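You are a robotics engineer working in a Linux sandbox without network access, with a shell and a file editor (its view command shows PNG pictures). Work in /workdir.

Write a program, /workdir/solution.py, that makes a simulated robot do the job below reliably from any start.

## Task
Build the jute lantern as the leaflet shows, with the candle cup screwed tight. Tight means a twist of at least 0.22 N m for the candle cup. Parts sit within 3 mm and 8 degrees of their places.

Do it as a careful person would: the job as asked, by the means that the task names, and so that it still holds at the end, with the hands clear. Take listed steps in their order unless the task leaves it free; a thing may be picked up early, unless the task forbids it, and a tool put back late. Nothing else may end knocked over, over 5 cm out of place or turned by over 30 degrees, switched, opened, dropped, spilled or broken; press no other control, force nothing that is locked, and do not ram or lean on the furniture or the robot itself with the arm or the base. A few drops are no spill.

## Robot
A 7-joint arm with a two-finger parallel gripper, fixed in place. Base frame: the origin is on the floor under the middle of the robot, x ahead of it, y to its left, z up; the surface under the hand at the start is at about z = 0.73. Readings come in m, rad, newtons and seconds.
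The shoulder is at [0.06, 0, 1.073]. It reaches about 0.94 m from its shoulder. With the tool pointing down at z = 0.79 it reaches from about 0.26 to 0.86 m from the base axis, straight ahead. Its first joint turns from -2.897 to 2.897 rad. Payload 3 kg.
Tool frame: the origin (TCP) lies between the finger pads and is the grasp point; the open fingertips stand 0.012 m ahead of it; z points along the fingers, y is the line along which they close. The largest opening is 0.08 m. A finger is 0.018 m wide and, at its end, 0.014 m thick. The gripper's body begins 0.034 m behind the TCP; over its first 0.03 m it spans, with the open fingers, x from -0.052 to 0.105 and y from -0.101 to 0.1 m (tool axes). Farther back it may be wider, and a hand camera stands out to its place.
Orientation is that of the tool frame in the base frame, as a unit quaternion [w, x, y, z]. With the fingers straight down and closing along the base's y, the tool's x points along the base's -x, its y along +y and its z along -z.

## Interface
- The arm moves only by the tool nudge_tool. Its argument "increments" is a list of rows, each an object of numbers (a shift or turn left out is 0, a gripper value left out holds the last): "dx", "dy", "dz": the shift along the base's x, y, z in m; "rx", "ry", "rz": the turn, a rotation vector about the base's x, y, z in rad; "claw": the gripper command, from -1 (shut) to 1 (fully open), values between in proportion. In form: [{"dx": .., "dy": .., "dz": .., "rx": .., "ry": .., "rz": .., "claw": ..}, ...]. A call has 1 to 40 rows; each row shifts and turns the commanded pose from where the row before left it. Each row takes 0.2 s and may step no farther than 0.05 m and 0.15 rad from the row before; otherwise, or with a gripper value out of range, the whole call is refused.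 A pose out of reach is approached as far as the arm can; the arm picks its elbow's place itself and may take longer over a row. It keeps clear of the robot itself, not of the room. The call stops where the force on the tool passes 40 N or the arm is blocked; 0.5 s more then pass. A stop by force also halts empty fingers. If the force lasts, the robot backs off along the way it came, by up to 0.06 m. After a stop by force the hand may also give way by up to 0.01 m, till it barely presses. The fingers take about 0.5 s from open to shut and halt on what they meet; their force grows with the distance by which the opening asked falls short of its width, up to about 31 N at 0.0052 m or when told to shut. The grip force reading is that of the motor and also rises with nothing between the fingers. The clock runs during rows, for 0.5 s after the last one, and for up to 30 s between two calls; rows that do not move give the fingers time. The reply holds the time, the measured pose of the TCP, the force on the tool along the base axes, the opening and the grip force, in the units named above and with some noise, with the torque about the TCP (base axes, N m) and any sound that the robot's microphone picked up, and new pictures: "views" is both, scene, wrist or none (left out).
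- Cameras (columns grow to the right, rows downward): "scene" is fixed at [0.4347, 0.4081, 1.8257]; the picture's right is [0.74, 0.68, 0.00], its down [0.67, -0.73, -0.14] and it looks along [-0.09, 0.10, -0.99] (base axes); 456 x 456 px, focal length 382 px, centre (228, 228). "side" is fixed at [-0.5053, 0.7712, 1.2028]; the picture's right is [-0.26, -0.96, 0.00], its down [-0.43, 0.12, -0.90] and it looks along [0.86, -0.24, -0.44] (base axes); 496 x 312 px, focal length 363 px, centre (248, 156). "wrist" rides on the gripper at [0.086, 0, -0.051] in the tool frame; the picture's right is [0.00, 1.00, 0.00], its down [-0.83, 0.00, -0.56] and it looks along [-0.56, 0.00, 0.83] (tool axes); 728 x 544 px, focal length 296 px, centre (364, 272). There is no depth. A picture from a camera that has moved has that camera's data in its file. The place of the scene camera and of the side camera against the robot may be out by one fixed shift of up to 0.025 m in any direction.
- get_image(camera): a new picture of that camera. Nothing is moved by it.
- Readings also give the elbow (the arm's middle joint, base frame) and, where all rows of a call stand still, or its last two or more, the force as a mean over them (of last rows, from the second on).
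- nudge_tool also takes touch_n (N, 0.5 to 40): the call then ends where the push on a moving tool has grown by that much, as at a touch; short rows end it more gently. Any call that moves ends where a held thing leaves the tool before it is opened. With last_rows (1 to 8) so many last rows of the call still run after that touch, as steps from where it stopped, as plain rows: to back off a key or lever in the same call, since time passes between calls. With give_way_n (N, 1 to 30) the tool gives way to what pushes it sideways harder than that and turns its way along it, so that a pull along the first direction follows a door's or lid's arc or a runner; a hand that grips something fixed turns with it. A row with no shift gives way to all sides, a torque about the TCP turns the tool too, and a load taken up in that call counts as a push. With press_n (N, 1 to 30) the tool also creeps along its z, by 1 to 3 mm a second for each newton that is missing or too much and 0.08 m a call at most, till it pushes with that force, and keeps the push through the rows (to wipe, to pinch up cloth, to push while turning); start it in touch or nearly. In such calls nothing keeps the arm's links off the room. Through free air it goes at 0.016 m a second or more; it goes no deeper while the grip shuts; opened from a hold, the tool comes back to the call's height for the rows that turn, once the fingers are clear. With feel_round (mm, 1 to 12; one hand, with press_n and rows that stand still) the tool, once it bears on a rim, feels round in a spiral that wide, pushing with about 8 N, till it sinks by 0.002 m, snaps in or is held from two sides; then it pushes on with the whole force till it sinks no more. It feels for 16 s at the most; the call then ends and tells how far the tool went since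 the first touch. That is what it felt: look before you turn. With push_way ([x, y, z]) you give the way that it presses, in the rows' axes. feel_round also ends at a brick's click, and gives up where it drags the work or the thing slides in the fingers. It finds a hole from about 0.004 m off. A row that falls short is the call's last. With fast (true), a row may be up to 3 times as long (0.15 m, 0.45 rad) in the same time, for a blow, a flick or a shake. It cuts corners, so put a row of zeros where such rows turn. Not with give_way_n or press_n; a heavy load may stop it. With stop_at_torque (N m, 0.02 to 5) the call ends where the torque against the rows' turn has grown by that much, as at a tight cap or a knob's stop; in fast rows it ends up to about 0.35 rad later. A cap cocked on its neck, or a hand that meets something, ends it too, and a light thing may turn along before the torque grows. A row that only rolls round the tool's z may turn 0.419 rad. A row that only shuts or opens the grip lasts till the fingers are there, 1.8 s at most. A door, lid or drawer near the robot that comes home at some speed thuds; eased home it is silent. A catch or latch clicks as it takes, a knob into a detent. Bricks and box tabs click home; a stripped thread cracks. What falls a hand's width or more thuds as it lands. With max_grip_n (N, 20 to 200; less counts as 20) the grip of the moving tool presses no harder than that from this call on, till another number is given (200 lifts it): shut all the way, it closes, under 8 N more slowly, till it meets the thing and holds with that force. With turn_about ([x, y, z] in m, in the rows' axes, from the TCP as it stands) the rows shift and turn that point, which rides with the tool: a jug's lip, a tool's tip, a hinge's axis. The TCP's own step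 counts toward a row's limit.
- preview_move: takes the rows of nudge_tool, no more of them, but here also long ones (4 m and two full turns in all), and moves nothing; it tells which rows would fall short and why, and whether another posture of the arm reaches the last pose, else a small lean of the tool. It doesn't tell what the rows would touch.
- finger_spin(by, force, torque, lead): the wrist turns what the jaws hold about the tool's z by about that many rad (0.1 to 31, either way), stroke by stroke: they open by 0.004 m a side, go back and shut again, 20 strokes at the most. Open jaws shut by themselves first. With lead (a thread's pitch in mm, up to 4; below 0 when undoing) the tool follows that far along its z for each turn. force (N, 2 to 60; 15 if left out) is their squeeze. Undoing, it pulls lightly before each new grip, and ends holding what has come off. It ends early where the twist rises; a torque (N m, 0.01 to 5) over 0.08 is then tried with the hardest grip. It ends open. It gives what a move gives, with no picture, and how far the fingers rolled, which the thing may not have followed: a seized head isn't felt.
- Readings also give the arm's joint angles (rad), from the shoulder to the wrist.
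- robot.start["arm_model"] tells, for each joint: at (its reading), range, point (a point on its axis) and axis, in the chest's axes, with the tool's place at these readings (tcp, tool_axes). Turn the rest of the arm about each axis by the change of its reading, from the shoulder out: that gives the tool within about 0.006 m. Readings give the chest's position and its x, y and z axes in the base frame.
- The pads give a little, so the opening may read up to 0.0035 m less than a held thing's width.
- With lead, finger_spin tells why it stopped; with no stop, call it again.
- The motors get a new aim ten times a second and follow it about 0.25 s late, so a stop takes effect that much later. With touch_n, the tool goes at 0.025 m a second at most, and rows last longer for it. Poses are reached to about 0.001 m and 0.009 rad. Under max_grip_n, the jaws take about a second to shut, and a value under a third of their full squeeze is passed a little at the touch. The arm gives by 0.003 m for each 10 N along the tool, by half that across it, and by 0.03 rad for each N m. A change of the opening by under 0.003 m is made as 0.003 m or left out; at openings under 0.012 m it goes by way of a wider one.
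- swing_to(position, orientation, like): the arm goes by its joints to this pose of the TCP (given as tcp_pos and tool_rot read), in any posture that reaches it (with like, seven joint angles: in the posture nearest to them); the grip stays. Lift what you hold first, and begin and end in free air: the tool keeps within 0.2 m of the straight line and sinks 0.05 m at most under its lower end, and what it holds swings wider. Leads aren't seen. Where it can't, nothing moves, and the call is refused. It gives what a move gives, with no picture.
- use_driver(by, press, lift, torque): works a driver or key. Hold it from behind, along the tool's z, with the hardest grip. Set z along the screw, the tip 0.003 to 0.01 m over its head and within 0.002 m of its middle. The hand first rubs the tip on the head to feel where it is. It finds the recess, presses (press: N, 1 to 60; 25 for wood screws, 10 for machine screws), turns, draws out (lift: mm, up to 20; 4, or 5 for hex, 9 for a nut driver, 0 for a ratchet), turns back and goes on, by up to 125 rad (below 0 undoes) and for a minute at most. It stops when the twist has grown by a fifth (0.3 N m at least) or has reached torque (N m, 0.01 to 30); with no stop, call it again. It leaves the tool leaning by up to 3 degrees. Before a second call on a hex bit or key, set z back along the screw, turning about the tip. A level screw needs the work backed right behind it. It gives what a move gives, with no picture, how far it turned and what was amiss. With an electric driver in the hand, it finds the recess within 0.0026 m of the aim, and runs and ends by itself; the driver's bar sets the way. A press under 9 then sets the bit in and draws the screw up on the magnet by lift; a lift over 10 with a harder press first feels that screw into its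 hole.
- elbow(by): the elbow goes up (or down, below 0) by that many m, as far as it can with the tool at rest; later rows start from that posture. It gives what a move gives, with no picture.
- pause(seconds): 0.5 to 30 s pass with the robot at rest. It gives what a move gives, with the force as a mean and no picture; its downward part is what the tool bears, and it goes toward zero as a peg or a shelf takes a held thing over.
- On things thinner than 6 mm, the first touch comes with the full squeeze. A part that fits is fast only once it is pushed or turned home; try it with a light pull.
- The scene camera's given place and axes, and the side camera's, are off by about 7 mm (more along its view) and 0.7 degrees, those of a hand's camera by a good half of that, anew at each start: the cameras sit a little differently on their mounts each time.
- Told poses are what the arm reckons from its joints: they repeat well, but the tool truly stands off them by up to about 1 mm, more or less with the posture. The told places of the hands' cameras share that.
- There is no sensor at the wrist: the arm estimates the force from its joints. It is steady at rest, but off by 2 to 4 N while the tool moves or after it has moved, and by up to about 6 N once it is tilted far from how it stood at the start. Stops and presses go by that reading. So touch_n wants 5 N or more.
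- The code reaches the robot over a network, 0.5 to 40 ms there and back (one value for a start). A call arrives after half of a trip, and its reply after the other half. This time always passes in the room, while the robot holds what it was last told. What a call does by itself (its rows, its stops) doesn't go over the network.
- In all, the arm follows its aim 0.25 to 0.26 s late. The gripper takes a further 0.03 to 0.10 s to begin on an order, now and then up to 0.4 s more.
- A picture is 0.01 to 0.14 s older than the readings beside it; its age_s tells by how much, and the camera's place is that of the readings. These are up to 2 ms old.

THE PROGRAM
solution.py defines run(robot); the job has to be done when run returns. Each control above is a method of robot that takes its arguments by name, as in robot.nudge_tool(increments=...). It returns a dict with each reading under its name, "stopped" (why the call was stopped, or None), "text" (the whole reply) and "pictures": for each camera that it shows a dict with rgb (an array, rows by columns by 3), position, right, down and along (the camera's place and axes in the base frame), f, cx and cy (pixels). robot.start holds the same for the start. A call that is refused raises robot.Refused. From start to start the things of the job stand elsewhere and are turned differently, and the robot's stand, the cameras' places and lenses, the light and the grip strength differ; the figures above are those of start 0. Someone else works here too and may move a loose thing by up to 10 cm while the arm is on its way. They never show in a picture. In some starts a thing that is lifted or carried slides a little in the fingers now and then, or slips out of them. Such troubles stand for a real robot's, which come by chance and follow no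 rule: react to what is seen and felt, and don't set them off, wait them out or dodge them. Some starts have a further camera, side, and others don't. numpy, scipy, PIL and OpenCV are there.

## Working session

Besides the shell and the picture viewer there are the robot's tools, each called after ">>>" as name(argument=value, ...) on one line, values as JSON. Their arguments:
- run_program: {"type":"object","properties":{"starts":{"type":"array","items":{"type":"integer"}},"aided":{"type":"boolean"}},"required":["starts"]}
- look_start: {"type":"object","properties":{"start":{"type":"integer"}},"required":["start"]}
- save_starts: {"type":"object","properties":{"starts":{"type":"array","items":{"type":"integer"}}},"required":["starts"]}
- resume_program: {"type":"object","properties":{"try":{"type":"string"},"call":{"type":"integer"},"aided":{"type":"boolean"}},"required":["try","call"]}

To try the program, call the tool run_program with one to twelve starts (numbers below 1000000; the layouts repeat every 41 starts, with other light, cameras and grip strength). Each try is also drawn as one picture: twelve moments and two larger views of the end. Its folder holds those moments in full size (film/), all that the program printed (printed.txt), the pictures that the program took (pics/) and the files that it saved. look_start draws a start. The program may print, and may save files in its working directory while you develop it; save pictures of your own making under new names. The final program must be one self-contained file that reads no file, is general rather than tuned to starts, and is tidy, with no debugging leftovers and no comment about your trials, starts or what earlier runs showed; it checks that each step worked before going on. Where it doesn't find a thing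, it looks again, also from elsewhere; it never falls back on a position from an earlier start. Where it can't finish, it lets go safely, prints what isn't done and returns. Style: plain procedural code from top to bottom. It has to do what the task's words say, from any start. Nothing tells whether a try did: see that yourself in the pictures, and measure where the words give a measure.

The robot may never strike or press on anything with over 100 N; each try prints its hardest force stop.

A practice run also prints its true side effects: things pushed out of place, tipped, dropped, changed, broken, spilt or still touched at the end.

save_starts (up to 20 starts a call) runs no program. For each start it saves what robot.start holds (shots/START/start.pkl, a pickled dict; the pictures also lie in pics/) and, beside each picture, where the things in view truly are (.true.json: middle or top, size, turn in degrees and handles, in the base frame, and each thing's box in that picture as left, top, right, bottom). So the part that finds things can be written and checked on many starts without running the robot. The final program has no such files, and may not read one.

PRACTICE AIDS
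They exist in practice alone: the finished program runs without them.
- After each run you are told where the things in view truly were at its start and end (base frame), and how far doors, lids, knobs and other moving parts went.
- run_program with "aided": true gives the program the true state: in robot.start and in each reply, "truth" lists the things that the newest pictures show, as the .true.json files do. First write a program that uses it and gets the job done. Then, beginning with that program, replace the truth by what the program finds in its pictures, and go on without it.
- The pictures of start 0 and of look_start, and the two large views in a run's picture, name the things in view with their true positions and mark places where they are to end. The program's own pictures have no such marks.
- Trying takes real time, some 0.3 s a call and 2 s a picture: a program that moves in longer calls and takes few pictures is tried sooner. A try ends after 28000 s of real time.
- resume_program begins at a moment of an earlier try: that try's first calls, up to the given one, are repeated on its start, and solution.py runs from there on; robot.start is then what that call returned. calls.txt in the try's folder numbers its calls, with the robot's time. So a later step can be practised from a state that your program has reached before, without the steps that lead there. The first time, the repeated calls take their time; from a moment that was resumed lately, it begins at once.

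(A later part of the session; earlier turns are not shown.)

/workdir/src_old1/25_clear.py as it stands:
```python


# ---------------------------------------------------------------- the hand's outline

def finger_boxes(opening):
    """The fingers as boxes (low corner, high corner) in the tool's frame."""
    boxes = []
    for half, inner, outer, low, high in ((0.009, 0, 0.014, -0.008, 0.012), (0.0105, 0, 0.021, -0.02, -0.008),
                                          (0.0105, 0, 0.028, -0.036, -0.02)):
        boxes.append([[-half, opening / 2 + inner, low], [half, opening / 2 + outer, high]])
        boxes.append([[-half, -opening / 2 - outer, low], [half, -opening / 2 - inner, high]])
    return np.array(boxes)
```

```bash
cd /workdir && ls runs | tail -20 && grep -hE "get_bearings|examine|TILT|SHORT|TROUBLE" runs/064_start*/log.txt | cut -c1-220 | head -120; wc -l src/*.py
```

```text
060_start8
061_start0
061_start1
061_start3
061_start8
062_start100
062_start101
062_start82
062_start88
062_start90
062_start93
062_start95
062_start97
063_start95
064_start131
064_start134
064_start87
064_start90
064_start93
064_start95
[20 v8] get_bearings e=0.53 foot [614.9, 171.4, 729.8] mount [0.1, -3.0, 3.0] depth 0.2 leaflet 1161
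[39 v15] examine brown drum e=0.69 at [415.3, 423.7, 736.6] lean 14.2 err [-0.4, 0.7, -0.7] yaw -0.0 pitch 0 open 0.074 wrist -0.1 room 10.300000190734863
[39 v15] TILT 14
[45 v17] examine red drum e=0.77 at [612.6, 481.9, 737.6] lean 0.0 err [-0.4, 0.9, -0.4] yaw 0.0 pitch 0 open 0.068 wrist 0.1 room 20.0
[45 v17] TILT 0
[53 v20] examine yellow drum e=0.62 at [418.0, 607.4, 736.1] lean 13.4 err [-1.1, 0.4, 0.8] yaw 0.0 pitch 0 open 0.062 wrist -0.0 room 16.100000381469727
[53 v20] TILT 15
[59 v22] examine white drum e=0.75 at [560.4, 354.7, 738.2] lean 0.0 err [-0.6, 0.7, 0.2] yaw 0.0 pitch 0 open 0.056 wrist -0.1 room 15.600000381469727
[59 v22] TILT 0
[20 v8] get_bearings e=0.49 foot [465.2, 219.7, 729.5] mount [-4.2, -1.2, 4.3] depth 1.2 leaflet 1188
[37 v14] examine brown drum e=0.78 at [425.5, 374.3, 737.3] lean 0.0 err [0.5, -0.7, -0.7] yaw 0.0 pitch 0 open 0.074 wrist -0.0 room 20.0
[37 v14] TILT 0
[43 v16] examine red drum e=0.74 at [460.4, 634.9, 737.8] lean 0.0 err [0.4, -0.1, -0.2] yaw -0.0 pitch 0 open 0.068 wrist -0.2 room 16.799999237060547
[43 v16] TILT 0
[51 v19] examine yellow drum e=0.69 at [607.4, 602.5, 735.1] lean 15.5 err [0.0, -0.5, -0.3] yaw -0.0 pitch 20 open 0.062 wrist 1.8 room 20.0
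[51 v19] TILT 15
[57 v21] examine white drum e=0.69 at [420.4, 475.9, 737.9] lean 0.0 err [0.4, -0.1, -0.1] yaw -0.0 pitch 0 open 0.056 wrist 0.1 room 13.300000190734863
[57 v21] TILT 0
[20 v8] get_bearings e=0.50 foot [384.8, 414.1, 729.2] mount [-1.1, 2.0, -2.0] depth 46.3 leaflet 1026
[37 v14] examine brown drum e=0.73 at [273.6, 524.9, 737.4] lean 0.0 err [-0.4, -0.1, -0.6] yaw 0.0 pitch 0 open 0.074 wrist 0.1 room 18.700000762939453
[37 v14] TILT 0
[43 v16] examine red drum e=0.78 at [95.8, 692.2, 737.0] lean 0.0 err [-1.2, 0.2, -1.0] yaw 0.0 pitch 0 open 0.068 wrist -0.5 room 10.199999809265137
[43 v16] TILT 0
[51 v19] examine yellow drum e=0.76 at [239.5, 746.0, 735.2] lean 16.4 err [-1.4, 0.9, -1.2] yaw -0.0 pitch 20 open 0.062 wrist 1.8 room 12.800000190734863
[51 v19] TILT 16
[57 v21] examine white drum e=0.71 at [35.7, 569.9, 737.9] lean 0.0 err [-1.3, -0.1, -0.1] yaw 0.0 pitch 0 open 0.056 wrist -0.1 room 20.0
[57 v21] TILT 0
[20 v8] get_bearings e=0.50 foot [615.1, 170.3, 729.5] mount [-0.0, 0.6, -4.9] depth -0.1 leaflet 1161
[39 v15] examine brown drum e=0.65 at [415.4, 422.9, 736.2] lean 12.6 err [0.0, -0.1, -1.0] yaw -0.0 pitch 0 open 0.074 wrist -0.1 room 9.199999809265137
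[39 v15] TILT 14
[45 v17] examine red drum e=0.79 at [613.1, 481.0, 736.9] lean 0.0 err [0.1, -0.0, -1.1] yaw 0.0 pitch 0 open 0.068 wrist 0.1 room 20.0
[45 v17] TILT 0
[80 v29] examine yellow drum e=0.63 at [419.6, 607.0, 734.8] lean 14.4 err [0.3, -0.0, -0.5] yaw -0.0 pitch 0 open 0.062 wrist -0.0 room 14.5
[80 v29] TILT 15
[86 v31] examine white drum e=0.70 at [561.0, 353.7, 737.7] lean 0.0 err [-0.0, -0.3, -0.3] yaw -0.0 pitch 0 open 0.056 wrist -0.1 room 15.300000190734863
[86 v31] TILT 0
[20 v8] get_bearings e=0.51 foot [464.8, 219.8, 731.3] mount [1.1, 3.3, -2.3] depth 1.2 leaflet 1188
[37 v14] examine brown drum e=0.77 at [425.8, 374.6, 739.1] lean 0.0 err [0.8, -0.4, 1.1] yaw -0.0 pitch 0 open 0.074 wrist -0.0 room 20.0
[37 v14] TILT 0
[43 v16] examine red drum e=0.78 at [460.6, 635.3, 739.4] lean 0.0 err [0.6, 0.3, 1.4] yaw 0.0 pitch 0 open 0.068 wrist -0.2 room 17.200000762939453
[43 v16] TILT 0
[51 v19] examine yellow drum e=0.63 at [608.5, 601.6, 737.3] lean 12.6 err [0.6, -0.9, 2.1] yaw -0.0 pitch 29 open 0.062 wrist 2.0 room 20.0
[51 v19] TILT 15
[57 v21] examine white drum e=0.74 at [420.2, 476.4, 740.0] lean 0.0 err [0.2, -0.6, 2.0] yaw -0.0 pitch 0 open 0.056 wrist 0.1 room 13.199999809265137
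[57 v21] TILT 0
[22 v8] get_bearings e=0.50 foot [420.8, 449.0, 729.9] mount [-2.8, 1.3, 2.5] depth 41.6 leaflet 1053
[39 v14] examine brown drum e=0.78 at [356.3, 608.2, 737.5] lean 0.0 err [0.3, -0.8, -0.5] yaw -0.0 pitch 0 open 0.074 wrist -0.1 room 20.0
[39 v14] TILT 0
[45 v16] examine red drum e=0.76 at [104.0, 733.0, 737.6] lean 0.0 err [0.0, -0.0, -0.4] yaw -0.0 pitch 0 open 0.068 wrist 0.0 room 20.0
[45 v16] TILT 0
[51 v18] examine yellow drum e=0.59 at [204.5, 836.4, 739.9] lean 0.0 err [0.5, 0.4, 1.9] yaw 0.0 pitch 29 open 0.062 wrist 2.0 room 20.0
[51 v18] TILT 0
[57 v20] examine white drum e=0.66 at [172.4, 547.3, 738.1] lean 0.0 err [0.4, -0.7, 0.1] yaw 0.0 pitch 0 open 0.056 wrist -0.1 room 20.0
[57 v20] TILT 0
  196 src/10_base.py
  131 src/20_shapes.py
  100 src/25_clear.py
  146 src/30_vision.py
   56 src/35_calib.py
   62 src/40_find.py
  197 src/50_survey.py
  245 src/60_pick.py
  264 src/70_place.py
   65 src/90_run.py
 1462 total
```

```bash
cd /workdir && cut -c1-200 runs/064_start90/log.txt | head -80; cat build.sh
```

```text
[0 v0] ===== 0 foot
[20 v8] get_bearings e=0.50 foot [615.1, 170.3, 729.5] mount [-0.0, 0.6, -4.9] depth -0.1 leaflet 1161
[32 v12] survey floor[465,-61]83 roof[555,-253]67 cup[615,-14]73 red[612,482]72 yellow[417,609]26 candle[580,-137]78 white[561,355]63 brown[413,424]34 panel[662,-184]75 panel[712,-183]68 panel[660,-43
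[39 v15] examine brown drum e=0.65 at [415.4, 422.9, 736.2] lean 12.6 err [0.0, -0.1, -1.0] yaw -0.0 pitch 0 open 0.074 wrist -0.1 room 9.199999809265137
[39 v15] TILT 14
[45 v17] examine red drum e=0.79 at [613.1, 481.0, 736.9] lean 0.0 err [0.1, -0.0, -1.1] yaw 0.0 pitch 0 open 0.068 wrist 0.1 room 20.0
[45 v17] TILT 0
[73 v26] survey floor[465,-62]86 roof[555,-253]64 cup[616,-14]77 red[612,482]73 yellow[418,608]40 candle[580,-137]80 white[561,354]64 brown[414,424]57 panel[662,-184]77 panel[661,-44]74 panel[713,-183
[80 v29] examine yellow drum e=0.63 at [419.6, 607.0, 734.8] lean 14.4 err [0.3, -0.0, -0.5] yaw -0.0 pitch 0 open 0.062 wrist -0.0 room 14.5
[80 v29] TILT 15
[86 v31] examine white drum e=0.70 at [561.0, 353.7, 737.7] lean 0.0 err [-0.0, -0.3, -0.3] yaw -0.0 pitch 0 open 0.056 wrist -0.1 room 15.300000190734863
[86 v31] TILT 0
#!/bin/bash
# build.sh            dev build
# build.sh final      clean build
# build.sh RUN CALL [experiment.py]   dev build that resumes
cd /workdir
if [ "$1" = final ]; then cat src/*.py > solution.py; exit; fi
cat src/*.py dev/debug.py > solution.py
if [ -n "$2" ]; then python - "$1" "$2" >> solution.py <<'P'
import pickle,sys,base64,zlib
d=pickle.load(open(sys.argv[1]+'/dev.pkl','rb')); c=int(sys.argv[2])
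s=d['states'].get(c) or [v for v in d['views'] if v['call']==c][0]['state']
print('RESUME=(%d,%r)'%(c,base64.b64encode(zlib.compress(s)).decode()))
P
fi
if [ -n "$3" ]; then cat $3 >> solution.py; fi
```

```bash
cd /workdir && cat src/10_base.py src/20_shapes.py src/25_clear.py
```

```text
"""Builds the jute lantern: drums and discs, floor, candle cup, candle, four panels, roof."""
import itertools
from types import SimpleNamespace

import cv2
import numpy as np
from scipy.ndimage import gaussian_filter1d
from scipy.optimize import least_squares
from scipy.spatial.transform import Rotation

TABLE, BOARD = 0.730, 0.738
ARM = np.array([0.06, 0.0, 1.073])
REACH, NEAREST = 0.703, 0.305
UP = np.array([0.0, 0.0, 1.0])
FLIP = np.diag([-1.0, 1.0, -1.0])


class Trouble(Exception):
    """A step cannot be done the way it was tried."""


# ---------------------------------------------------------------- poses (4 x 4 matrices)

def turn(vector):
    return Rotation.from_rotvec(vector).as_matrix()


def turn_of(matrix):
    return Rotation.from_matrix(matrix).as_rotvec()


def frame(position, axes=np.eye(3)):
    pose = np.eye(4)
    pose[:3, :3], pose[:3, 3] = axes, position
    return pose


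def upright(position, yaw=0.0):
    return frame(position, turn(UP * yaw))


def turns(position, count):
    return [upright(position, 2 * np.pi * k / count) for k in range(count)]


def shifted(pose, by):
    return frame(pose[:3, 3] + by, pose[:3, :3])


def apply(pose, points):
    return np.asarray(points) @ pose[:3, :3].T + pose[:3, 3]


def unit(vectors):
    return vectors / (np.linalg.norm(vectors, axis=-1, keepdims=True) + 1e-12)


def wrap(angle, period=2 * np.pi):
    return (angle + period / 2) % period - period / 2


def bearing(vector):
    return np.arctan2(vector[1], vector[0])


def heading(angle):
    return np.array([np.cos(angle), np.sin(angle), 0.0])


def lean_of(axis):
    """The shortest turn that takes the vertical to this axis."""
    return unit(np.cross(UP, axis)) * np.arccos(np.clip(axis[2], -1, 1))


def yaw_of(axes):
    return bearing((turn(-lean_of(axes[:, 2])) @ axes)[:, 0])


def hand(yaw, pitch=0.0):
    """Tool axes with the fingers down and the camera looking towards yaw; pitch swings the fingers that way."""
    return turn(UP * yaw) @ turn([0, -pitch, 0]) @ FLIP


# ---------------------------------------------------------------- the arm

def side_of(point):
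    return bearing(point - ARM)


def wrist_angle(pose):
    """The hand's yaw against the arm's own direction, counted from the middle of the last joint's range."""
    return wrap(yaw_of(pose[:3, :3] @ FLIP) - side_of(pose[:3, 3]) - 0.8)


def to_wrist(pose):
    """The way from the shoulder to the wrist when the tool has this pose."""
    arm = pose[:3, 3] - 0.207 * pose[:3, 2] - ARM
    return arm - 0.088 * unit(arm - (arm @ pose[:3, 2]) * pose[:3, 2])


def stretch(pose):
    return np.linalg.norm(to_wrist(pose))


def wrist_bend(pose):
    """The angle of the last joint but one when the tool has this pose and the elbow is up."""
    arm, far = to_wrist(pose), stretch(pose)
    forearm = np.arccos(arm[2] / far) + np.arccos(min(1, (far ** 2 + 0.393 ** 2 - 0.327 ** 2) / (2 * far * 0.393))) + 0.21
    return np.pi - forearm - np.arctan2(pose[:3, 2] @ heading(bearing(arm)), -pose[2, 2])


def cramped(pose):
    """Whether the wrist comes too near the robot's body when the tool has this pose."""
    return np.hypot(*(pose[:3, 3] - 0.207 * pose[:3, 2] - ARM)[:2]) < NEAREST


def strain(pose):
    """How awkward a pose is for the arm; above 1 it is out of the question."""
    far, twist = stretch(pose), abs(wrist_angle(pose))
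    barred = (far > REACH, twist > 2.5, cramped(pose), wrist_bend(pose) < -0.45)
    return 0.1 * max(0, far - 0.66) / 0.04 + 0.02 * twist ** 2 + np.dot(barred, [1, 1, 2, 2])


def within_reach(pose):
    """The pose, moved towards the arm or away from it as far as that takes."""
    outwards = 0.003 * heading(side_of(pose[:3, 3]))
    while stretch(pose) > REACH:
        pose = shifted(pose, -outwards)
    while cramped(pose):
        pose = shifted(pose, outwards)
    return pose


def take_reply(w, reply):
    s, x, y, z = reply["tool_rot"]
    w.reply = reply
    w.tool = frame(reply["tcp_pos"], Rotation.from_quat([x, y, z, s]).as_matrix())
    w.width = reply["grip_width"]
    return reply


def way_to(w, goal, step, turn_step):
    """Poses up to the goal that curve round the arm's base and turn the wrist the way its range allows."""
    ends = [np.r_[side_of(pose[:3, 3]), np.hypot(*(pose[:2, 3] - ARM[:2])), pose[2, 3], wrist_angle(pose),
                  lean_of(-pose[:3, 2])] for pose in (w.tool, goal)]
    wound = -0.8 - w.reply["joint angles"][4] - w.reply["joint angles"][6]
    ends[0][3] = wound + wrap(ends[0][3] - wound)
    if abs(wrap(ends[1][3] - ends[0][3])) < 0.3:
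        ends[1][3] = ends[0][3] + wrap(ends[1][3] - ends[0][3])
    change = ends[1] - ends[0]
    length = np.linalg.norm(change[:3] * [max(ends[0][1], ends[1][1]), 1, 1])
    swing = abs(change[0] + change[3]) + np.linalg.norm(change[4:])
    count = int(max(1, np.ceil(length / step), np.ceil(swing / turn_step)))
    return [frame(ARM * [1, 1, 0] + heading(side) * radius + UP * height, turn(lean) @ hand(side + wrist + 0.8))
            for side, radius, height, wrist, *lean in np.linspace(*ends, count + 1)[1:]]


def claw(opening):
    return float(np.clip(opening / 0.04 - 1, -1, 1))


def follow(w, poses, opening=None, **options):
    """Goes through the poses, one a row; tells whether the arm was stopped or fell short."""
    rows = [dict(zip(("dx", "dy", "dz", "rx", "ry", "rz"),
                     np.r_[pose[:3, 3] - last[:3, 3], turn_of(pose[:3, :3] @ last[:3, :3].T)].tolist()))
            for last, pose in zip([w.tool] + poses, poses)]
    if opening is not None:
        rows[0]["claw"] = claw(opening)
    for first in range(0, len(rows), 40):
        if take_reply(w, w.robot.nudge_tool(increments=rows[first:first + 40], **options))["stopped"]:
            break
    if w.held and (w.width < 0.6 * w.held.width or w.reply["finger_force"] < 1.5):
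        name, w.held = w.held.kind.name, None
        raise Trouble(f"the {name} slipped out of the fingers")
    miss = np.linalg.inv(w.tool) @ poses[-1]
    return bool(w.reply["stopped"]) or np.linalg.norm(miss[:3, 3]) > 0.007 or np.linalg.norm(turn_of(miss[:3, :3])) > 0.07


def move(w, goal, step=0.035, **options):
    return follow(w, way_to(w, goal, step, min(0.14, 8 * step)), **options)


def feel(w, goal, step=0.002):
    """Goes slowly to the goal; tells whether it got there without a touch."""
    return not move(w, goal, step, touch_n=7)


def grip(w, opening):
    """Sets the opening; gives the width at which the fingers come to rest."""
    if take_reply(w, w.robot.nudge_tool(increments=[{"claw": claw(opening)}, {}, {}]))["stopped"]:
        take_reply(w, w.robot.nudge_tool(increments=[{}, {}, {}]))
    return w.width


def at_height(pose, z):
    return shifted(pose, UP * (z - pose[2, 3]))


# ---------------------------------------------------------------- shapes
# An edge sample is a row of five vectors: its point, the edge's direction, the normals of the two faces that
# meet there, and the side on which it is darker (zero if that depends on the background).

def ring(radius, z, face=1, wall=1, dark=0):
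    """The rim of a round face that looks up (face 1) or down; wall -1 is a hole's; dark -1 is darker inside."""
    angles = np.linspace(0, 2 * np.pi, int(np.clip(radius * 3000, 20, 80)), endpoint=False)
    out = np.c_[np.cos(angles), np.sin(angles), 0 * angles]
    return np.stack([out * radius + UP * z, np.cross(UP, out), out * 0 + UP * face, out * wall, out * dark], 1)


def line(start, end, first, second, dark=(0, 0, 0)):
    start, end = np.array(start, float), np.array(end, float)
    count = int(np.clip(np.linalg.norm(end - start) / 0.003, 4, 24))
    shares = (np.arange(count) + 0.75) / (count + 0.5)
    return np.array([[start + (end - start) * share, unit(end - start), first, second, dark] for share in shares])


def around(edges, count=4):
    """The edges, repeated evenly round the vertical."""
    return np.concatenate([edges @ turn(UP * 2 * np.pi * k / count).T for k in range(count)])


def square(half, z, face=1, wall=1, dark=0, length=None):
    length = length or half
    return around(line([half, -length, z], [half, length, z], UP * face, [wall, 0, 0], [dark, 0, 0]))


def shape(*edges, barrels=(), core=0.0, light=1.0):
    """Barrels are round walls (radius, from, to) seen by their outline; with a core they are a square's corners.

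    light weighs brightness against hue.
    """
    return SimpleNamespace(edges=np.concatenate([np.zeros((0, 5, 3)), *edges]), barrels=barrels, core=core, light=light)


def patch(inner, outer, z):
    """Points spread over a level ring."""
    angles, radii = np.arange(90) * 2.4, np.linspace(inner, outer, 90)
    return np.c_[radii * np.cos(angles), radii * np.sin(angles), 0 * radii + z]


def part(name, form, face, height, radius, paint, hue, grip=0.0, width=0.0, period=0.0, squeezes=(), give=0.0075,
         in_hand=None):
    """A part has its origin under its middle. face is the height of the edges that show best from above.

    paint are points that show its hue, which is counted from the foot's. It is held at the height grip, where it
    is width wide; the opening may then read less by give. squeezes are how far under its width the fingers are
    told to close, if not all the way. period is its symmetry (0: round). in_hand is its shape between the
    fingers, if it looks different there.
    """
    return SimpleNamespace(name=name, form=form, face=face, height=height, radius=radius, paint=paint,
                           hue=np.array(hue), grip=grip, width=width, period=period, squeezes=squeezes or (width,),
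                           give=give, in_hand=in_hand or form)


def drum(colour, radius, height, hue):
    """A drum is squeezed only a little, so that its hole stays round."""
    form = shape(ring(HOLE, height, wall=-1, dark=-1), ring(radius - 0.002, height), ring(radius - 0.0002, 0.0024, -1),
                 barrels=[(radius - 0.0002, 0.0024, height - 0.0024)])
    return part(colour + " drum", form, height, height, radius, patch(0.01, radius - 0.0025, height), hue,
                height - 0.001, 2 * radius, squeezes=(0.006, 0.007, 0.005, 0.008))


def panel_form(thick, end_weight):
    half, top, edges = 0.0378, 0.09, []
    for side in (-1, 1):
        edges.append(line([-half, side * thick, top], [half, side * thick, top], UP, [0, side, 0]))
        edges += [line([side * half, -thick, z], [side * half, thick, z], face, [side, 0, 0])
                  for z, face in ((top, UP), (0, -UP))] * end_weight
        for face in (-1, 1):
            for low, high in ((0, 0.012), (0.081, top)):
                corner = np.array([side * half, face * thick, 0])
                edges.append(line(corner + UP * low, corner + UP * high, [side, 0, 0], [0, face, 0]))
    return shape(*edges)


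def lying_panel(name, grip):
    """A panel on its face, with its rails across x. Held by its edges, it gives and is narrower."""
    z = 0.006
    edges = [line([0.045, -0.038, z], [0.045, 0.038, z], UP, [1, 0, 0]),
             line([0.031, -0.028, z], [0.031, 0.028, z], UP, [-1, 0, 0], [-1, 0, 0]),
             line([-0.031, 0.028, z], [0.031, 0.028, z], UP, [0, -1, 0], [0, -1, 0])[::2]]
    edges += [line([0.031, side * 0.038, z], [0.045, side * 0.038, z], UP, [0, side, 0]) for side in (-1, 1)] * 2
    held = [line([x, -0.027, z], [x, 0.027, z], UP, [1, 0, 0]) for x in (0.031, 0.045)]
    held += [line([0.032, side * 0.0312, z], [0.045, side * 0.0312, z], UP, [0, side, 0]) for side in (-1, 1)] * 6
    return part(name, shape(around(np.concatenate(edges), 2)), z, 0.007, 0.045, patch(0, 0.03, z), (0, -0.03),
                grip, 0.076, np.pi, squeezes=(0.018,), give=0.017, in_hand=shape(around(np.concatenate(held), 2)))


def floor_form():
    ends = [line([0.0405, side * 0.0386, RIM], [0.0455, side * 0.0386, RIM], UP, [0, -side, 0], [0, -side, 0])
            for side in (-1, 1)]
    return shape(square(0.052, RIM), square(0.04585, RIM, wall=-1, dark=-1, length=0.037),
                 square(0.0402, RIM, dark=1, length=0.034), square(0.035, RIM, wall=-1, dark=-1),
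                 around(np.concatenate(ends)), ring(0.0139, 0.02), square(0.0044, 0.02, wall=-1, dark=-1, length=0.0035))


HOLE, RIM, SLOT = 0.0075, 0.018, 0.043
BASE, SHOULDER, TENON, STUD = 0.024, 0.136, 0.156, 0.166
THREAD = 4 * 2 * np.pi

FOOT = part("foot", shape(ring(0.0647, 0.022), ring(0.0069, 0.022, -1), ring(0.0061, SHOULDER), ring(0.0021, STUD),
                          barrels=[(0.0069, BASE, SHOULDER - 0.001), (0.0029, TENON + 0.001, STUD - 0.002)], light=0.4),
            0.022, STUD, 0.065, patch(0.035, 0.06, 0.022), (0, 0))
SQUARE = shape(barrels=[(0.0003, SHOULDER + 0.002, TENON - 0.001)], core=0.0037)
BROWN = drum("brown", 0.029, 0.022, (0.05, 0.02))
RED = drum("red", 0.026, 0.022, (0.21, -0.04))
YELLOW = drum("yellow", 0.023, 0.020, (0.02, 0.17))
WHITE = drum("white", 0.020, 0.018, (-0.05, -0.09))
DISC = part("walnut disc", shape(ring(HOLE, 0.01, wall=-1, dark=-1), ring(0.014, 0.01), ring(0.016, 0.008),
                                 ring(0.016, 0.002, -1), barrels=[(0.016, 0.002, 0.008)]),
            0.01, 0.01, 0.016, patch(0.009, 0.013, 0.01), (0.07, -0.11), 0.0135, 0.032)
FLOOR = part("floor", floor_form(), RIM, 0.02, 0.052, patch(0.017, 0.033, 0.008), (0.01, 0.03), 0.0215, 0.028, np.pi / 2)
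CUP = part("candle cup", shape(ring(0.0187, 0.024, wall=-1), ring(0.0218, 0.024), ring(0.0216, 0.008, -1),
                               barrels=[(0.0217, 0.008, 0.023)]),
           0.024, 0.024, 0.022, patch(0.004, 0.021, 0.024), (0.16, 0.88), 0.02, 0.044)
CANDLE = part("candle", shape(ring(0.0174, 0.04), ring(0.0179, 0.003, -1), barrels=[(0.0179, 0.004, 0.039)]),
              0.04, 0.053, 0.018, patch(0.007, 0.016, 0.04), (-0.1, -0.12), 0.034, 0.036)
PANEL = part("panel", panel_form(0.0025, 1), 0.09, 0.09, 0.038, np.linspace([-0.035, 0, 0.09], [0.035, 0, 0.09], 30),
             (0.01, -0.01), 0.075, 0.007, np.pi, give=0.0035, in_hand=panel_form(0.002, 3))
FALLEN, LAID = lying_panel("fallen panel", 0.0135), lying_panel("laid panel", 0.0123)
ROOF = part("roof", shape(square(0.054, 0.013), square(0.054, 0, -1), ring(0.0455, 0.016, dark=1), ring(0.006, 0.036),
                          barrels=[(0.01, 0.023, 0.033)]),
            0.015, 0.036, 0.054, patch(0.02, 0.042, 0.016), (0.01, 0.01), 0.032, 0.02, np.pi / 2)
PEG = part("peg", shape(ring(0.0055, 0.011, dark=1), barrels=[(0.006, 0, 0.01)]), 0.011, 0.011, 0.006,
           patch(0, 0.004, 0.011), (0.1, 0.08))
RINGS = [BROWN, DISC, RED, DISC, YELLOW, DISC, WHITE]
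PARTS = RINGS + [FLOOR, CUP, CANDLE] + [PANEL] * 4 + [ROOF]


# ---------------------------------------------------------------- keeping the hand clear

BODY = np.array([[[-0.022, -0.103, -0.11], [0.022, 0.103, -0.034]], [[-0.033, -0.103, -0.11], [0.033, 0.103, -0.053]],
                 [[-0.055, -0.03, -0.11], [0.0, 0.03, -0.046]], [[0.072, -0.018, -0.11], [0.109, 0.018, -0.04]],
                 [[0.03, -0.018, -0.11], [0.072, 0.018, -0.063]], [[-0.062, -0.062, -0.3], [0.062, 0.062, -0.1]]])


def finger_boxes(opening):
    """The fingers as boxes (low corner, high corner) in the tool's frame."""
    boxes = []
    for half, outer, low, high in ((0.009, 0.014, -0.008, 0.012), (0.0105, 0.021, -0.02, -0.008),
                                   (0.0105, 0.028, -0.036, -0.02)):
        boxes.append([[-half, opening / 2, low], [half, opening / 2 + outer, high]])
        boxes.append([[-half, -opening / 2 - outer, low], [half, -opening / 2, high]])
    return np.array(boxes)


def corners(low, high):
    return np.array(np.meshgrid(*zip(low, high))).reshape(3, -1).T


def thing(kind, pose, score=1.0):
    return SimpleNamespace(kind=kind, pose=pose, score=score, on_its_side=False)


def bulk(item):
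    """Points all over a thing, down to the table."""
    points = apply(item.pose, np.r_[item.kind.form.edges[::2, 0], item.kind.paint[::3], [UP * item.kind.height]])
    if item.kind is FOOT:
        points = np.r_[points, apply(item.pose, ring(0.007, STUD)[::4, 0])]
    points = np.concatenate([points - UP * drop for drop in np.arange(0, points[:, 2].max() - TABLE, 0.012)])
    points = points[points[:, 2] > TABLE]
    return points[np.unique((points / 0.004).round(), axis=0, return_index=True)[1]]


def obstacles(w, near, but=None):
    """Points on everything known that stands near this place."""
    items = [thing(FOOT, w.foot)] + built(w) + w.loose + w.fixed
    points = np.concatenate([w.leaflet] + [bulk(item) for item in items if item is not but
                                           and np.hypot(*(item.pose[:2, 3] - near[:2])) < 0.3])
    return points[np.hypot(*(points[:, :2] - near[:2]).T) < 0.22]


def built(w):
    """The parts that are on the lantern, with their poses in the room."""
    return [thing(item.kind, w.foot @ item.pose) for item in w.built]


def clearance(tool, opening, points):
    """The smallest gap between the hand and the points; below 0 they are inside it."""
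    local = apply(np.linalg.inv(tool), points).astype(np.float32)
    boxes = np.r_[BODY, finger_boxes(opening)].astype(np.float32)
    local = local[(np.abs(local - [0.025, 0, -0.14]) < [0.11, 0.125, 0.175]).all(1)]
    return np.maximum(boxes[:, :1] - local, local - boxes[:, 1:]).max(2).min(initial=0.02)


def lifted_clear(w, pose, opening, also=()):
    """The pose, within reach and raised until the hand is clear of everything."""
    points = np.concatenate([obstacles(w, pose[:3, 3])] + [bulk(item) for item in also])
    while clearance(within_reach(pose), opening, points) < 0.012:
        pose = shifted(pose, UP * 0.005)
    return within_reach(pose)


def go(w, goal, **options):
    if move(w, goal, **options):
        raise Trouble("the arm did not get where it was sent")


def travel(w, goal, opening=None):
    """Goes to the goal: straight if that is near and free, else up, over everything and down."""
    way = way_to(w, goal, 0.01, 0.1)
    points = obstacles(w, goal[:3, 3]) if len(way) < 12 and not w.held else None
    if points is None or min(clearance(pose, max(opening or 0, w.width), points) for pose in way) < 0.008:
        top = max([TABLE + STUD] + [item.pose[2, 3] + item.kind.height for item in built(w)])
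        load = apply(w.held.pose, np.r_[w.held.kind.form.edges[:, 0], [[0, 0, 0]]]) if w.held else np.zeros((1, 3))
        hang = max(0.02, -(load @ w.tool[2, :3]).min(), -(load @ goal[2, :3]).min())
        height = max(top + hang + 0.025, min(w.tool[2, 3], goal[2, 3]))
        if w.tool[2, 3] < height - 0.002:
            go(w, within_reach(at_height(w.tool, height)), step=0.025)
        mend_posture(w)
        go(w, within_reach(at_height(goal, max(height, goal[2, 3]))), opening=opening)
    go(w, goal, step=0.025, opening=opening)


def mend_posture(w):
    """Takes the empty hand high up and brings elbow and wrist back to their usual posture, if they have left it."""
    joints = w.reply["joint angles"]
    if (abs(joints[2]) > 0.8 or abs(joints[4]) > 1.5) and not w.held:
        move(w, within_reach(at_height(w.tool, max(w.tool[2, 3], 1.1))))
        side = side_of(w.tool[:3, 3])
        x, y, z, s = Rotation.from_matrix(hand(side + 0.8)).as_quat().tolist()
        place = ARM * [1, 1, 0] + 0.5 * heading(side) + UP * 1.12
        try:
            take_reply(w, w.robot.swing_to(position=place.tolist(), orientation=[s, x, y, z],
                                           like=[float(side), 0.0, 0.0, 1.9, 0.0, 1.2, -0.8]))
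        except w.robot.Refused:
            take_reply(w, w.robot.elbow(by=0.2))
```

```bash
cd /workdir && cat src/30_vision.py src/35_calib.py src/40_find.py
```

```text
# ---------------------------------------------------------------- pictures

def camera_axes(picture):
    left, _, right = np.linalg.svd(np.array([picture["right"], picture["down"], picture["along"]]).T)
    return left @ right


def snap(w):
    """A picture from the hand's camera, taken at rest."""
    picture = take_reply(w, w.robot.nudge_tool(increments=[{}], views="wrist"))["pictures"]["wrist"]
    return make_view(w, picture)


def make_view(w, picture):
    """The picture with the poses of tool and camera, and with a mask of what the hand leaves free."""
    tool = frame(w.tool[:3, 3], camera_axes(picture) @ w.told_mount[:3, :3].T)
    rgb = picture["rgb"].astype(np.float32)
    view = SimpleNamespace(rgb=rgb, tool=tool, camera=tool @ w.mount, f=picture["f"],
                           centre=np.array([picture["cx"], picture["cy"]]) - 0.5)
    view.free = np.zeros(rgb.shape[:2], np.uint8)
    view.free[3:int(project(view, apply(tool, [0.022, 0, -0.033]))[1]), 3:-3] = 255
    for low, high in finger_boxes(w.width):
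        cover(view, apply(tool, corners(low - 0.002, high + 0.001)))
    return view


def cover(view, points):
    """Takes the area that these points span out of the picture's mask."""
    if apply(np.linalg.inv(view.camera), points)[:, 2].min() > 0.005:
        hull = cv2.convexHull(project(view, points).round().astype(np.int32))
        cv2.fillConvexPoly(view.free, hull, 0)
        cv2.polylines(view.free, [hull], True, 0, 7)


def without(view, items):
    """A copy of the view in which these things are masked out."""
    view = SimpleNamespace(**{**vars(view), "free": view.free.copy()})
    for item in items:
        cover(view, apply(item.pose, np.r_[item.kind.form.edges[:, 0], [UP * item.kind.height]]))
    return view


def project(view, points):
    local = (np.asarray(points) - view.camera[:3, 3]) @ view.camera[:3, :3]
    return local[..., :2] / np.maximum(local[..., 2:], 1e-3) * view.f + view.centre


def sample(image, pixels, how=cv2.INTER_LINEAR):
    grid = np.clip(pixels, -99, 9999).astype(np.float32).reshape(len(pixels), -1, 2)
    values = cv2.remap(image, grid[..., 0], grid[..., 1], how, borderMode=cv2.BORDER_REPLICATE)
    return values.reshape(pixels.shape[:-1] + image.shape[2:])


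def in_sight(view, pixels):
    return sample(view.free, pixels, cv2.INTER_NEAREST) > 0


def outline(view, form, pose):
    """The shape's edge samples that face the camera: points, pixels, normals in the picture and darker sides."""
    eye = apply(np.linalg.inv(pose), view.camera[:3, 3])
    edges = [form.edges]
    for radius, low, high in form.barrels:
        if np.hypot(*eye[:2]) > 1.5 * radius:
            for side in (-1, 1):
                out = heading(bearing(eye) + side * np.arccos((radius + form.core) / np.hypot(*eye[:2])))
                rim = out * radius + np.sign(out) * form.core
                edges.append(line(rim + UP * low, rim + UP * high, unit(eye - rim), unit(eye - rim)))
    edges = np.concatenate(edges)
    sight = unit(eye - edges[:, 0])
    edges = edges[((edges[:, 2:4] * sight[:, None]).sum(2).max(1) > 0.05)
                  & (np.abs((edges[:, 1] * sight).sum(1)) < 0.985)]
    points = apply(pose, edges[:, 0])
    pixels = project(view, points)
    along, dark = (project(view, apply(pose, edges[:, 0] + edges[:, k] * 1e-4)) - pixels for k in (1, 4))
    normals = unit(along)[:, ::-1] * [-1, 1]
    keep = in_sight(view, pixels) if len(pixels) else np.zeros(0, bool)
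    return points[keep], pixels[keep], normals[keep], np.sign((dark * normals).sum(1).round(9))[keep]


def nearest_edges(view, form, pixels, normals, dark, spread):
    """How far along its normal each sample's edge lies in the picture, and how clear that edge is (0 to 1)."""
    blur = np.clip(0.5 * spread, 0.7, 2.5)
    reach = np.ceil(2.5 * spread + 3 * blur)
    steps = np.arange(-reach, reach + 0.1, 0.5)
    across = pixels[:, None] + steps[:, None] * normals[:, None]
    along = (normals[:, ::-1] * [-1, 1])[:, None]
    colours = sum(sample(view.rgb, across + along * k, cv2.INTER_CUBIC) for k in np.array([-1.5, 0, 1.5]) * blur) / 3
    mean = colours.mean(1, keepdims=True) + 12
    slope = gaussian_filter1d(colours, 2 * blur, axis=1, order=1) * 3 * blur / np.linalg.norm(mean, axis=2, keepdims=True)
    light = (slope * unit(mean)).sum(2)
    hue = np.linalg.norm(slope - light[..., None] * unit(mean), axis=2)
    strength = np.hypot(light * form.light, hue * 3)
    before, here, after = strength[:, 2:-4], strength[:, 3:-3], strength[:, 4:-2]
    peak = (here >= before) & (here > after) & (light[:, 3:-3] * dark[:, None] <= 0)
    offsets = steps[3:-3] + 0.25 * (after - before) / np.maximum(2 * here - before - after, 1e-9)
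    clear = peak * here ** 2 / (here ** 2 + 0.06 ** 2)
    best = (peak * here / (here + 0.15) * np.exp(-0.5 * (offsets / spread) ** 2)).argmax(1)
    rows = np.arange(len(best))
    return np.where(peak[rows, best], offsets[rows, best], 0), clear[rows, best]


def fit(views, form, pose, slack, spreads=(3, 2, 1.5, 1, 1), mount_slack=None):
    """Moves the shape until its edges lie on those in the pictures.

    slack tells how far it may shift along and turn about its own axes. With mount_slack the camera's seat on
    the hand is fitted as well. Gives the pose and the share of the edges that were found.
    """
    slack = np.r_[slack, np.zeros(6) if mount_slack is None else mount_slack]
    total, found = np.zeros(12), 0.0
    for spread in spreads:
        slopes, offsets, clears = [np.zeros((0, 12))], [[]], [[]]
        for view in views:
            points, pixels, normals, dark = outline(view, form, pose)
            if len(points):
                offset, clear = nearest_edges(view, form, pixels, normals, dark, spread)
                local = apply(np.linalg.inv(view.camera), points)
                pull = np.c_[normals * view.f, -((pixels - view.centre) * normals).sum(1)] / local[:, 2:]
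                own = pull @ view.camera[:3, :3].T @ pose[:3, :3]
                arms = apply(np.linalg.inv(pose), points)
                slopes.append(np.c_[own, np.cross(arms, own), -pull, -np.cross(local, pull)] * slack)
                offsets.append(offset)
                clears.append(clear)
        slopes, offsets, clears = np.concatenate(slopes), np.concatenate(offsets), np.concatenate(clears)
        if len(offsets) < 12:
            return pose, 0.0
        step = np.zeros(12)
        for scale in (1.0, 0.7, 0.5, 0.4):
            weights = clears / (1 + ((offsets - slopes @ step) / (scale * spread)) ** 2) / spread ** 2
            step = np.linalg.solve((slopes.T * weights) @ slopes + np.eye(12), (slopes.T * weights) @ offsets - total)
        total += step
        found = np.mean(clears * np.exp(-((offsets - slopes @ step) / 0.9) ** 2))
        step = step * slack
        pose = pose @ frame(step[:3], turn(step[3:6]))
        for view in views:
            view.camera = view.camera @ frame(step[6:9], turn(step[9:]))
    return pose, found


def from_above(view, centre, half, scale):
    """The picture as a map of the level plane through centre: colours, what is in sight, and the map's points."""
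    steps = np.arange(-half, half, scale)
    points = np.dstack(np.meshgrid(steps, steps) + (np.zeros((len(steps), len(steps))),)) + centre
    pixels = project(view, points)
    return sample(view.rgb, pixels, cv2.INTER_CUBIC).clip(0), in_sight(view, pixels), points


# ---------------------------------------------------------------- the camera's seat, and the leaflet

def features(view, centre):
    """Distinct spots of the picture: their directions in the camera's axes, and what they look like."""
    colours, seen, points = from_above(view, centre, 0.4, 0.0008)
    grey = np.log(colours.mean(2) + 20)
    grey = np.clip(128 + 160 * (grey - cv2.GaussianBlur(grey, (0, 0), 12)), 0, 255).astype(np.uint8)
    finder = cv2.SIFT_create(1200, contrastThreshold=0.03, enable_precise_upscale=True)
    spots, looks = finder.detectAndCompute(grey, cv2.erode(seen.astype(np.uint8), np.ones((9, 9))))
    places = points[0, 0] + np.array([spot.pt + (0,) for spot in spots]) * 0.0008
    return unit(apply(np.linalg.inv(view.camera), places)), looks


def sight_lines(cameras, pairs):
    """For spots seen in two pictures: the two cameras' places and the two directions."""
    first, second = cameras[pairs[:, 0].astype(int)], cameras[pairs[:, 1].astype(int)]
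    return (first[:, :3, 3], np.einsum("nij,nj->ni", first[:, :3, :3], pairs[:, 2:5]),
            second[:, :3, 3], np.einsum("nij,nj->ni", second[:, :3, :3], pairs[:, 5:8]))


def misses(cameras, pairs):
    """The angle by which each pair of sight lines fails to meet."""
    here, one, there, other = sight_lines(cameras, pairs)
    base = there - here
    return (np.cross(one, other) * base).sum(1) / np.linalg.norm(np.c_[np.cross(one, base), np.cross(other, base)], axis=1)


def calibrate(w, views, centre):
    """Finds the camera's seat that makes the pictures agree; gives the points in space that they share."""
    spots = [features(view, centre) for view in views]
    pairs = np.array([[i, j, *spots[i][0][best.queryIdx], *spots[j][0][best.trainIdx]]
                      for i in range(len(views)) for j in range(i)
                      for best, second in cv2.BFMatcher().knnMatch(spots[i][1], spots[j][1], k=2)
                      if best.distance < 0.75 * second.distance])
    cameras = np.array([view.camera for view in views])
    pairs = pairs[np.abs(misses(cameras, pairs)) < 0.06]

    def errors(change):
        return np.r_[misses(cameras @ frame(change[:3], turn(change[3:])), pairs), change * 0.15]

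    change = np.zeros(6)
    for scale in (0.01, 0.003, 0.0013):
        change = least_squares(errors, change, loss="cauchy", f_scale=scale, x_scale=0.003).x
    correction = frame(change[:3], turn(change[3:]))
    pairs = pairs[np.abs(misses(cameras @ correction, pairs)) < 0.002]
    if len(pairs) < 150:
        raise Trouble("the hand's pictures do not agree with each other")
    w.mount = w.mount @ correction
    for view in views:
        view.camera = view.tool @ w.mount
    here, one, there, other = sight_lines(cameras @ correction, pairs)
    across = np.cross(one, other)
    points = here + one * ((np.cross(there - here, other) * across).sum(1) / (across ** 2).sum(1))[:, None]
    return points[np.linalg.norm(across, axis=1) > 0.12]


# ---------------------------------------------------------------- finding parts

def scan(view, kind, centre, half, count):
    """The poses near centre at which the part's top edges match the picture best."""
    scale = 0.001
    colours, seen, points = from_above(view, np.r_[centre[:2], centre[2] + kind.face], half + kind.radius * 1.5, scale)
    colours = cv2.GaussianBlur(colours, (0, 0), 0.8)
    level = cv2.GaussianBlur(colours.mean(2), (0, 0), 4)[..., None] + 15
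    slope = (cv2.Sobel(colours, -1, 1, 0) + 1j * cv2.Sobel(colours, -1, 0, 1)) / 8 / level
    grain, rise = (slope ** 2).mean(2), slope.mean(2)
    grain, rise = seen * grain / (np.abs(grain) + 0.025 ** 2), seen * rise / (np.abs(rise) + 0.04)
    image = cv2.GaussianBlur(np.dstack([grain.real, grain.imag, rise.real, rise.imag]).astype(np.float32), (0, 0), 0.7)
    edges = kind.form.edges[np.abs(kind.form.edges[:, 0, 2] - kind.face) < 0.0035]
    edges = edges[np.abs(edges[:, 1, 2]) < 0.5]
    size = int(kind.radius * 1.5 / scale)
    yaws = np.arange(0, kind.period, 0.07) if kind.period else [0.0]
    scores = []
    for yaw in yaws:
        at, along, dark = ((edges[:, k, 0] + 1j * edges[:, k, 1]) * np.exp(1j * yaw) for k in (0, 1, 4))
        stencil = np.zeros((2 * size + 1, 2 * size + 1, 4), np.float32)
        cells = np.round([at.imag / scale, at.real / scale]).astype(int) + size
        np.add.at(stencil, tuple(cells), -np.c_[(along ** 2).real, (along ** 2).imag, dark.real, dark.imag])
        scores.append(cv2.matchTemplate(image, stencil, cv2.TM_CCORR))
    best = np.max(scores, 0)
    rows, columns = np.nonzero(best == cv2.dilate(best, np.ones((13, 13))))
    order = np.argsort(-best[rows, columns])[:count]
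    return [upright(points[i + size, j + size] - UP * kind.face, yaws[np.argmax([s[i, j] for s in scores])])
            for i, j in zip(rows[order], columns[order])]


def colour_of(view, points):
    """The logarithms of red, green and blue at these points; a colour that nothing has if they are out of sight."""
    pixels = project(view, points)
    seen = in_sight(view, pixels)
    return np.log(sample(view.rgb, pixels)[seen].mean(0) + 8) if seen.mean() >= 0.4 else np.array([18.0, 9.0, 0.0])


def hue_of(view, points):
    return -np.diff(colour_of(view, points))


def likeness(w, view, kind, pose):
    """How well the hue at this pose agrees with the part's (0 to 1), allowing for some overexposure."""
    colour, hue = colour_of(view, apply(pose, kind.paint)), w.hue + kind.hue
    expected = colour[2] + np.array([hue.sum(), hue[1], 0])
    expected -= np.clip(expected - np.log(255 + 8), 0, 0.25)
    miss = np.linalg.norm(np.diff(colour - expected))
    return np.exp(-(miss / (0.09 + 0.3 * np.linalg.norm(kind.hue))) ** 3)


def rate(w, views, kind, pose, spreads=(2, 1.5, 1)):
    """Fits a part to the pictures; gives a score for its edges and hue, and its pose."""
    pose, edges = fit(views, kind.form, pose, [0.003, 0.003, 0.001 * min(2, len(views)), 0.03, 0.03, 0.05 * bool(kind.period)], spreads)
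    return edges * max(likeness(w, view, kind, pose) for view in views), pose


def spot(w, view, kind, centre, half, count=10):
    """Where the part may be in this picture, as (score, pose), the likeliest first."""
    found = [rate(w, [view], kind, pose) for pose in scan(view, kind, centre, half, count) if likeness(w, view, kind, pose) > 0.1]
    return sorted(found, key=lambda entry: -entry[0])
```

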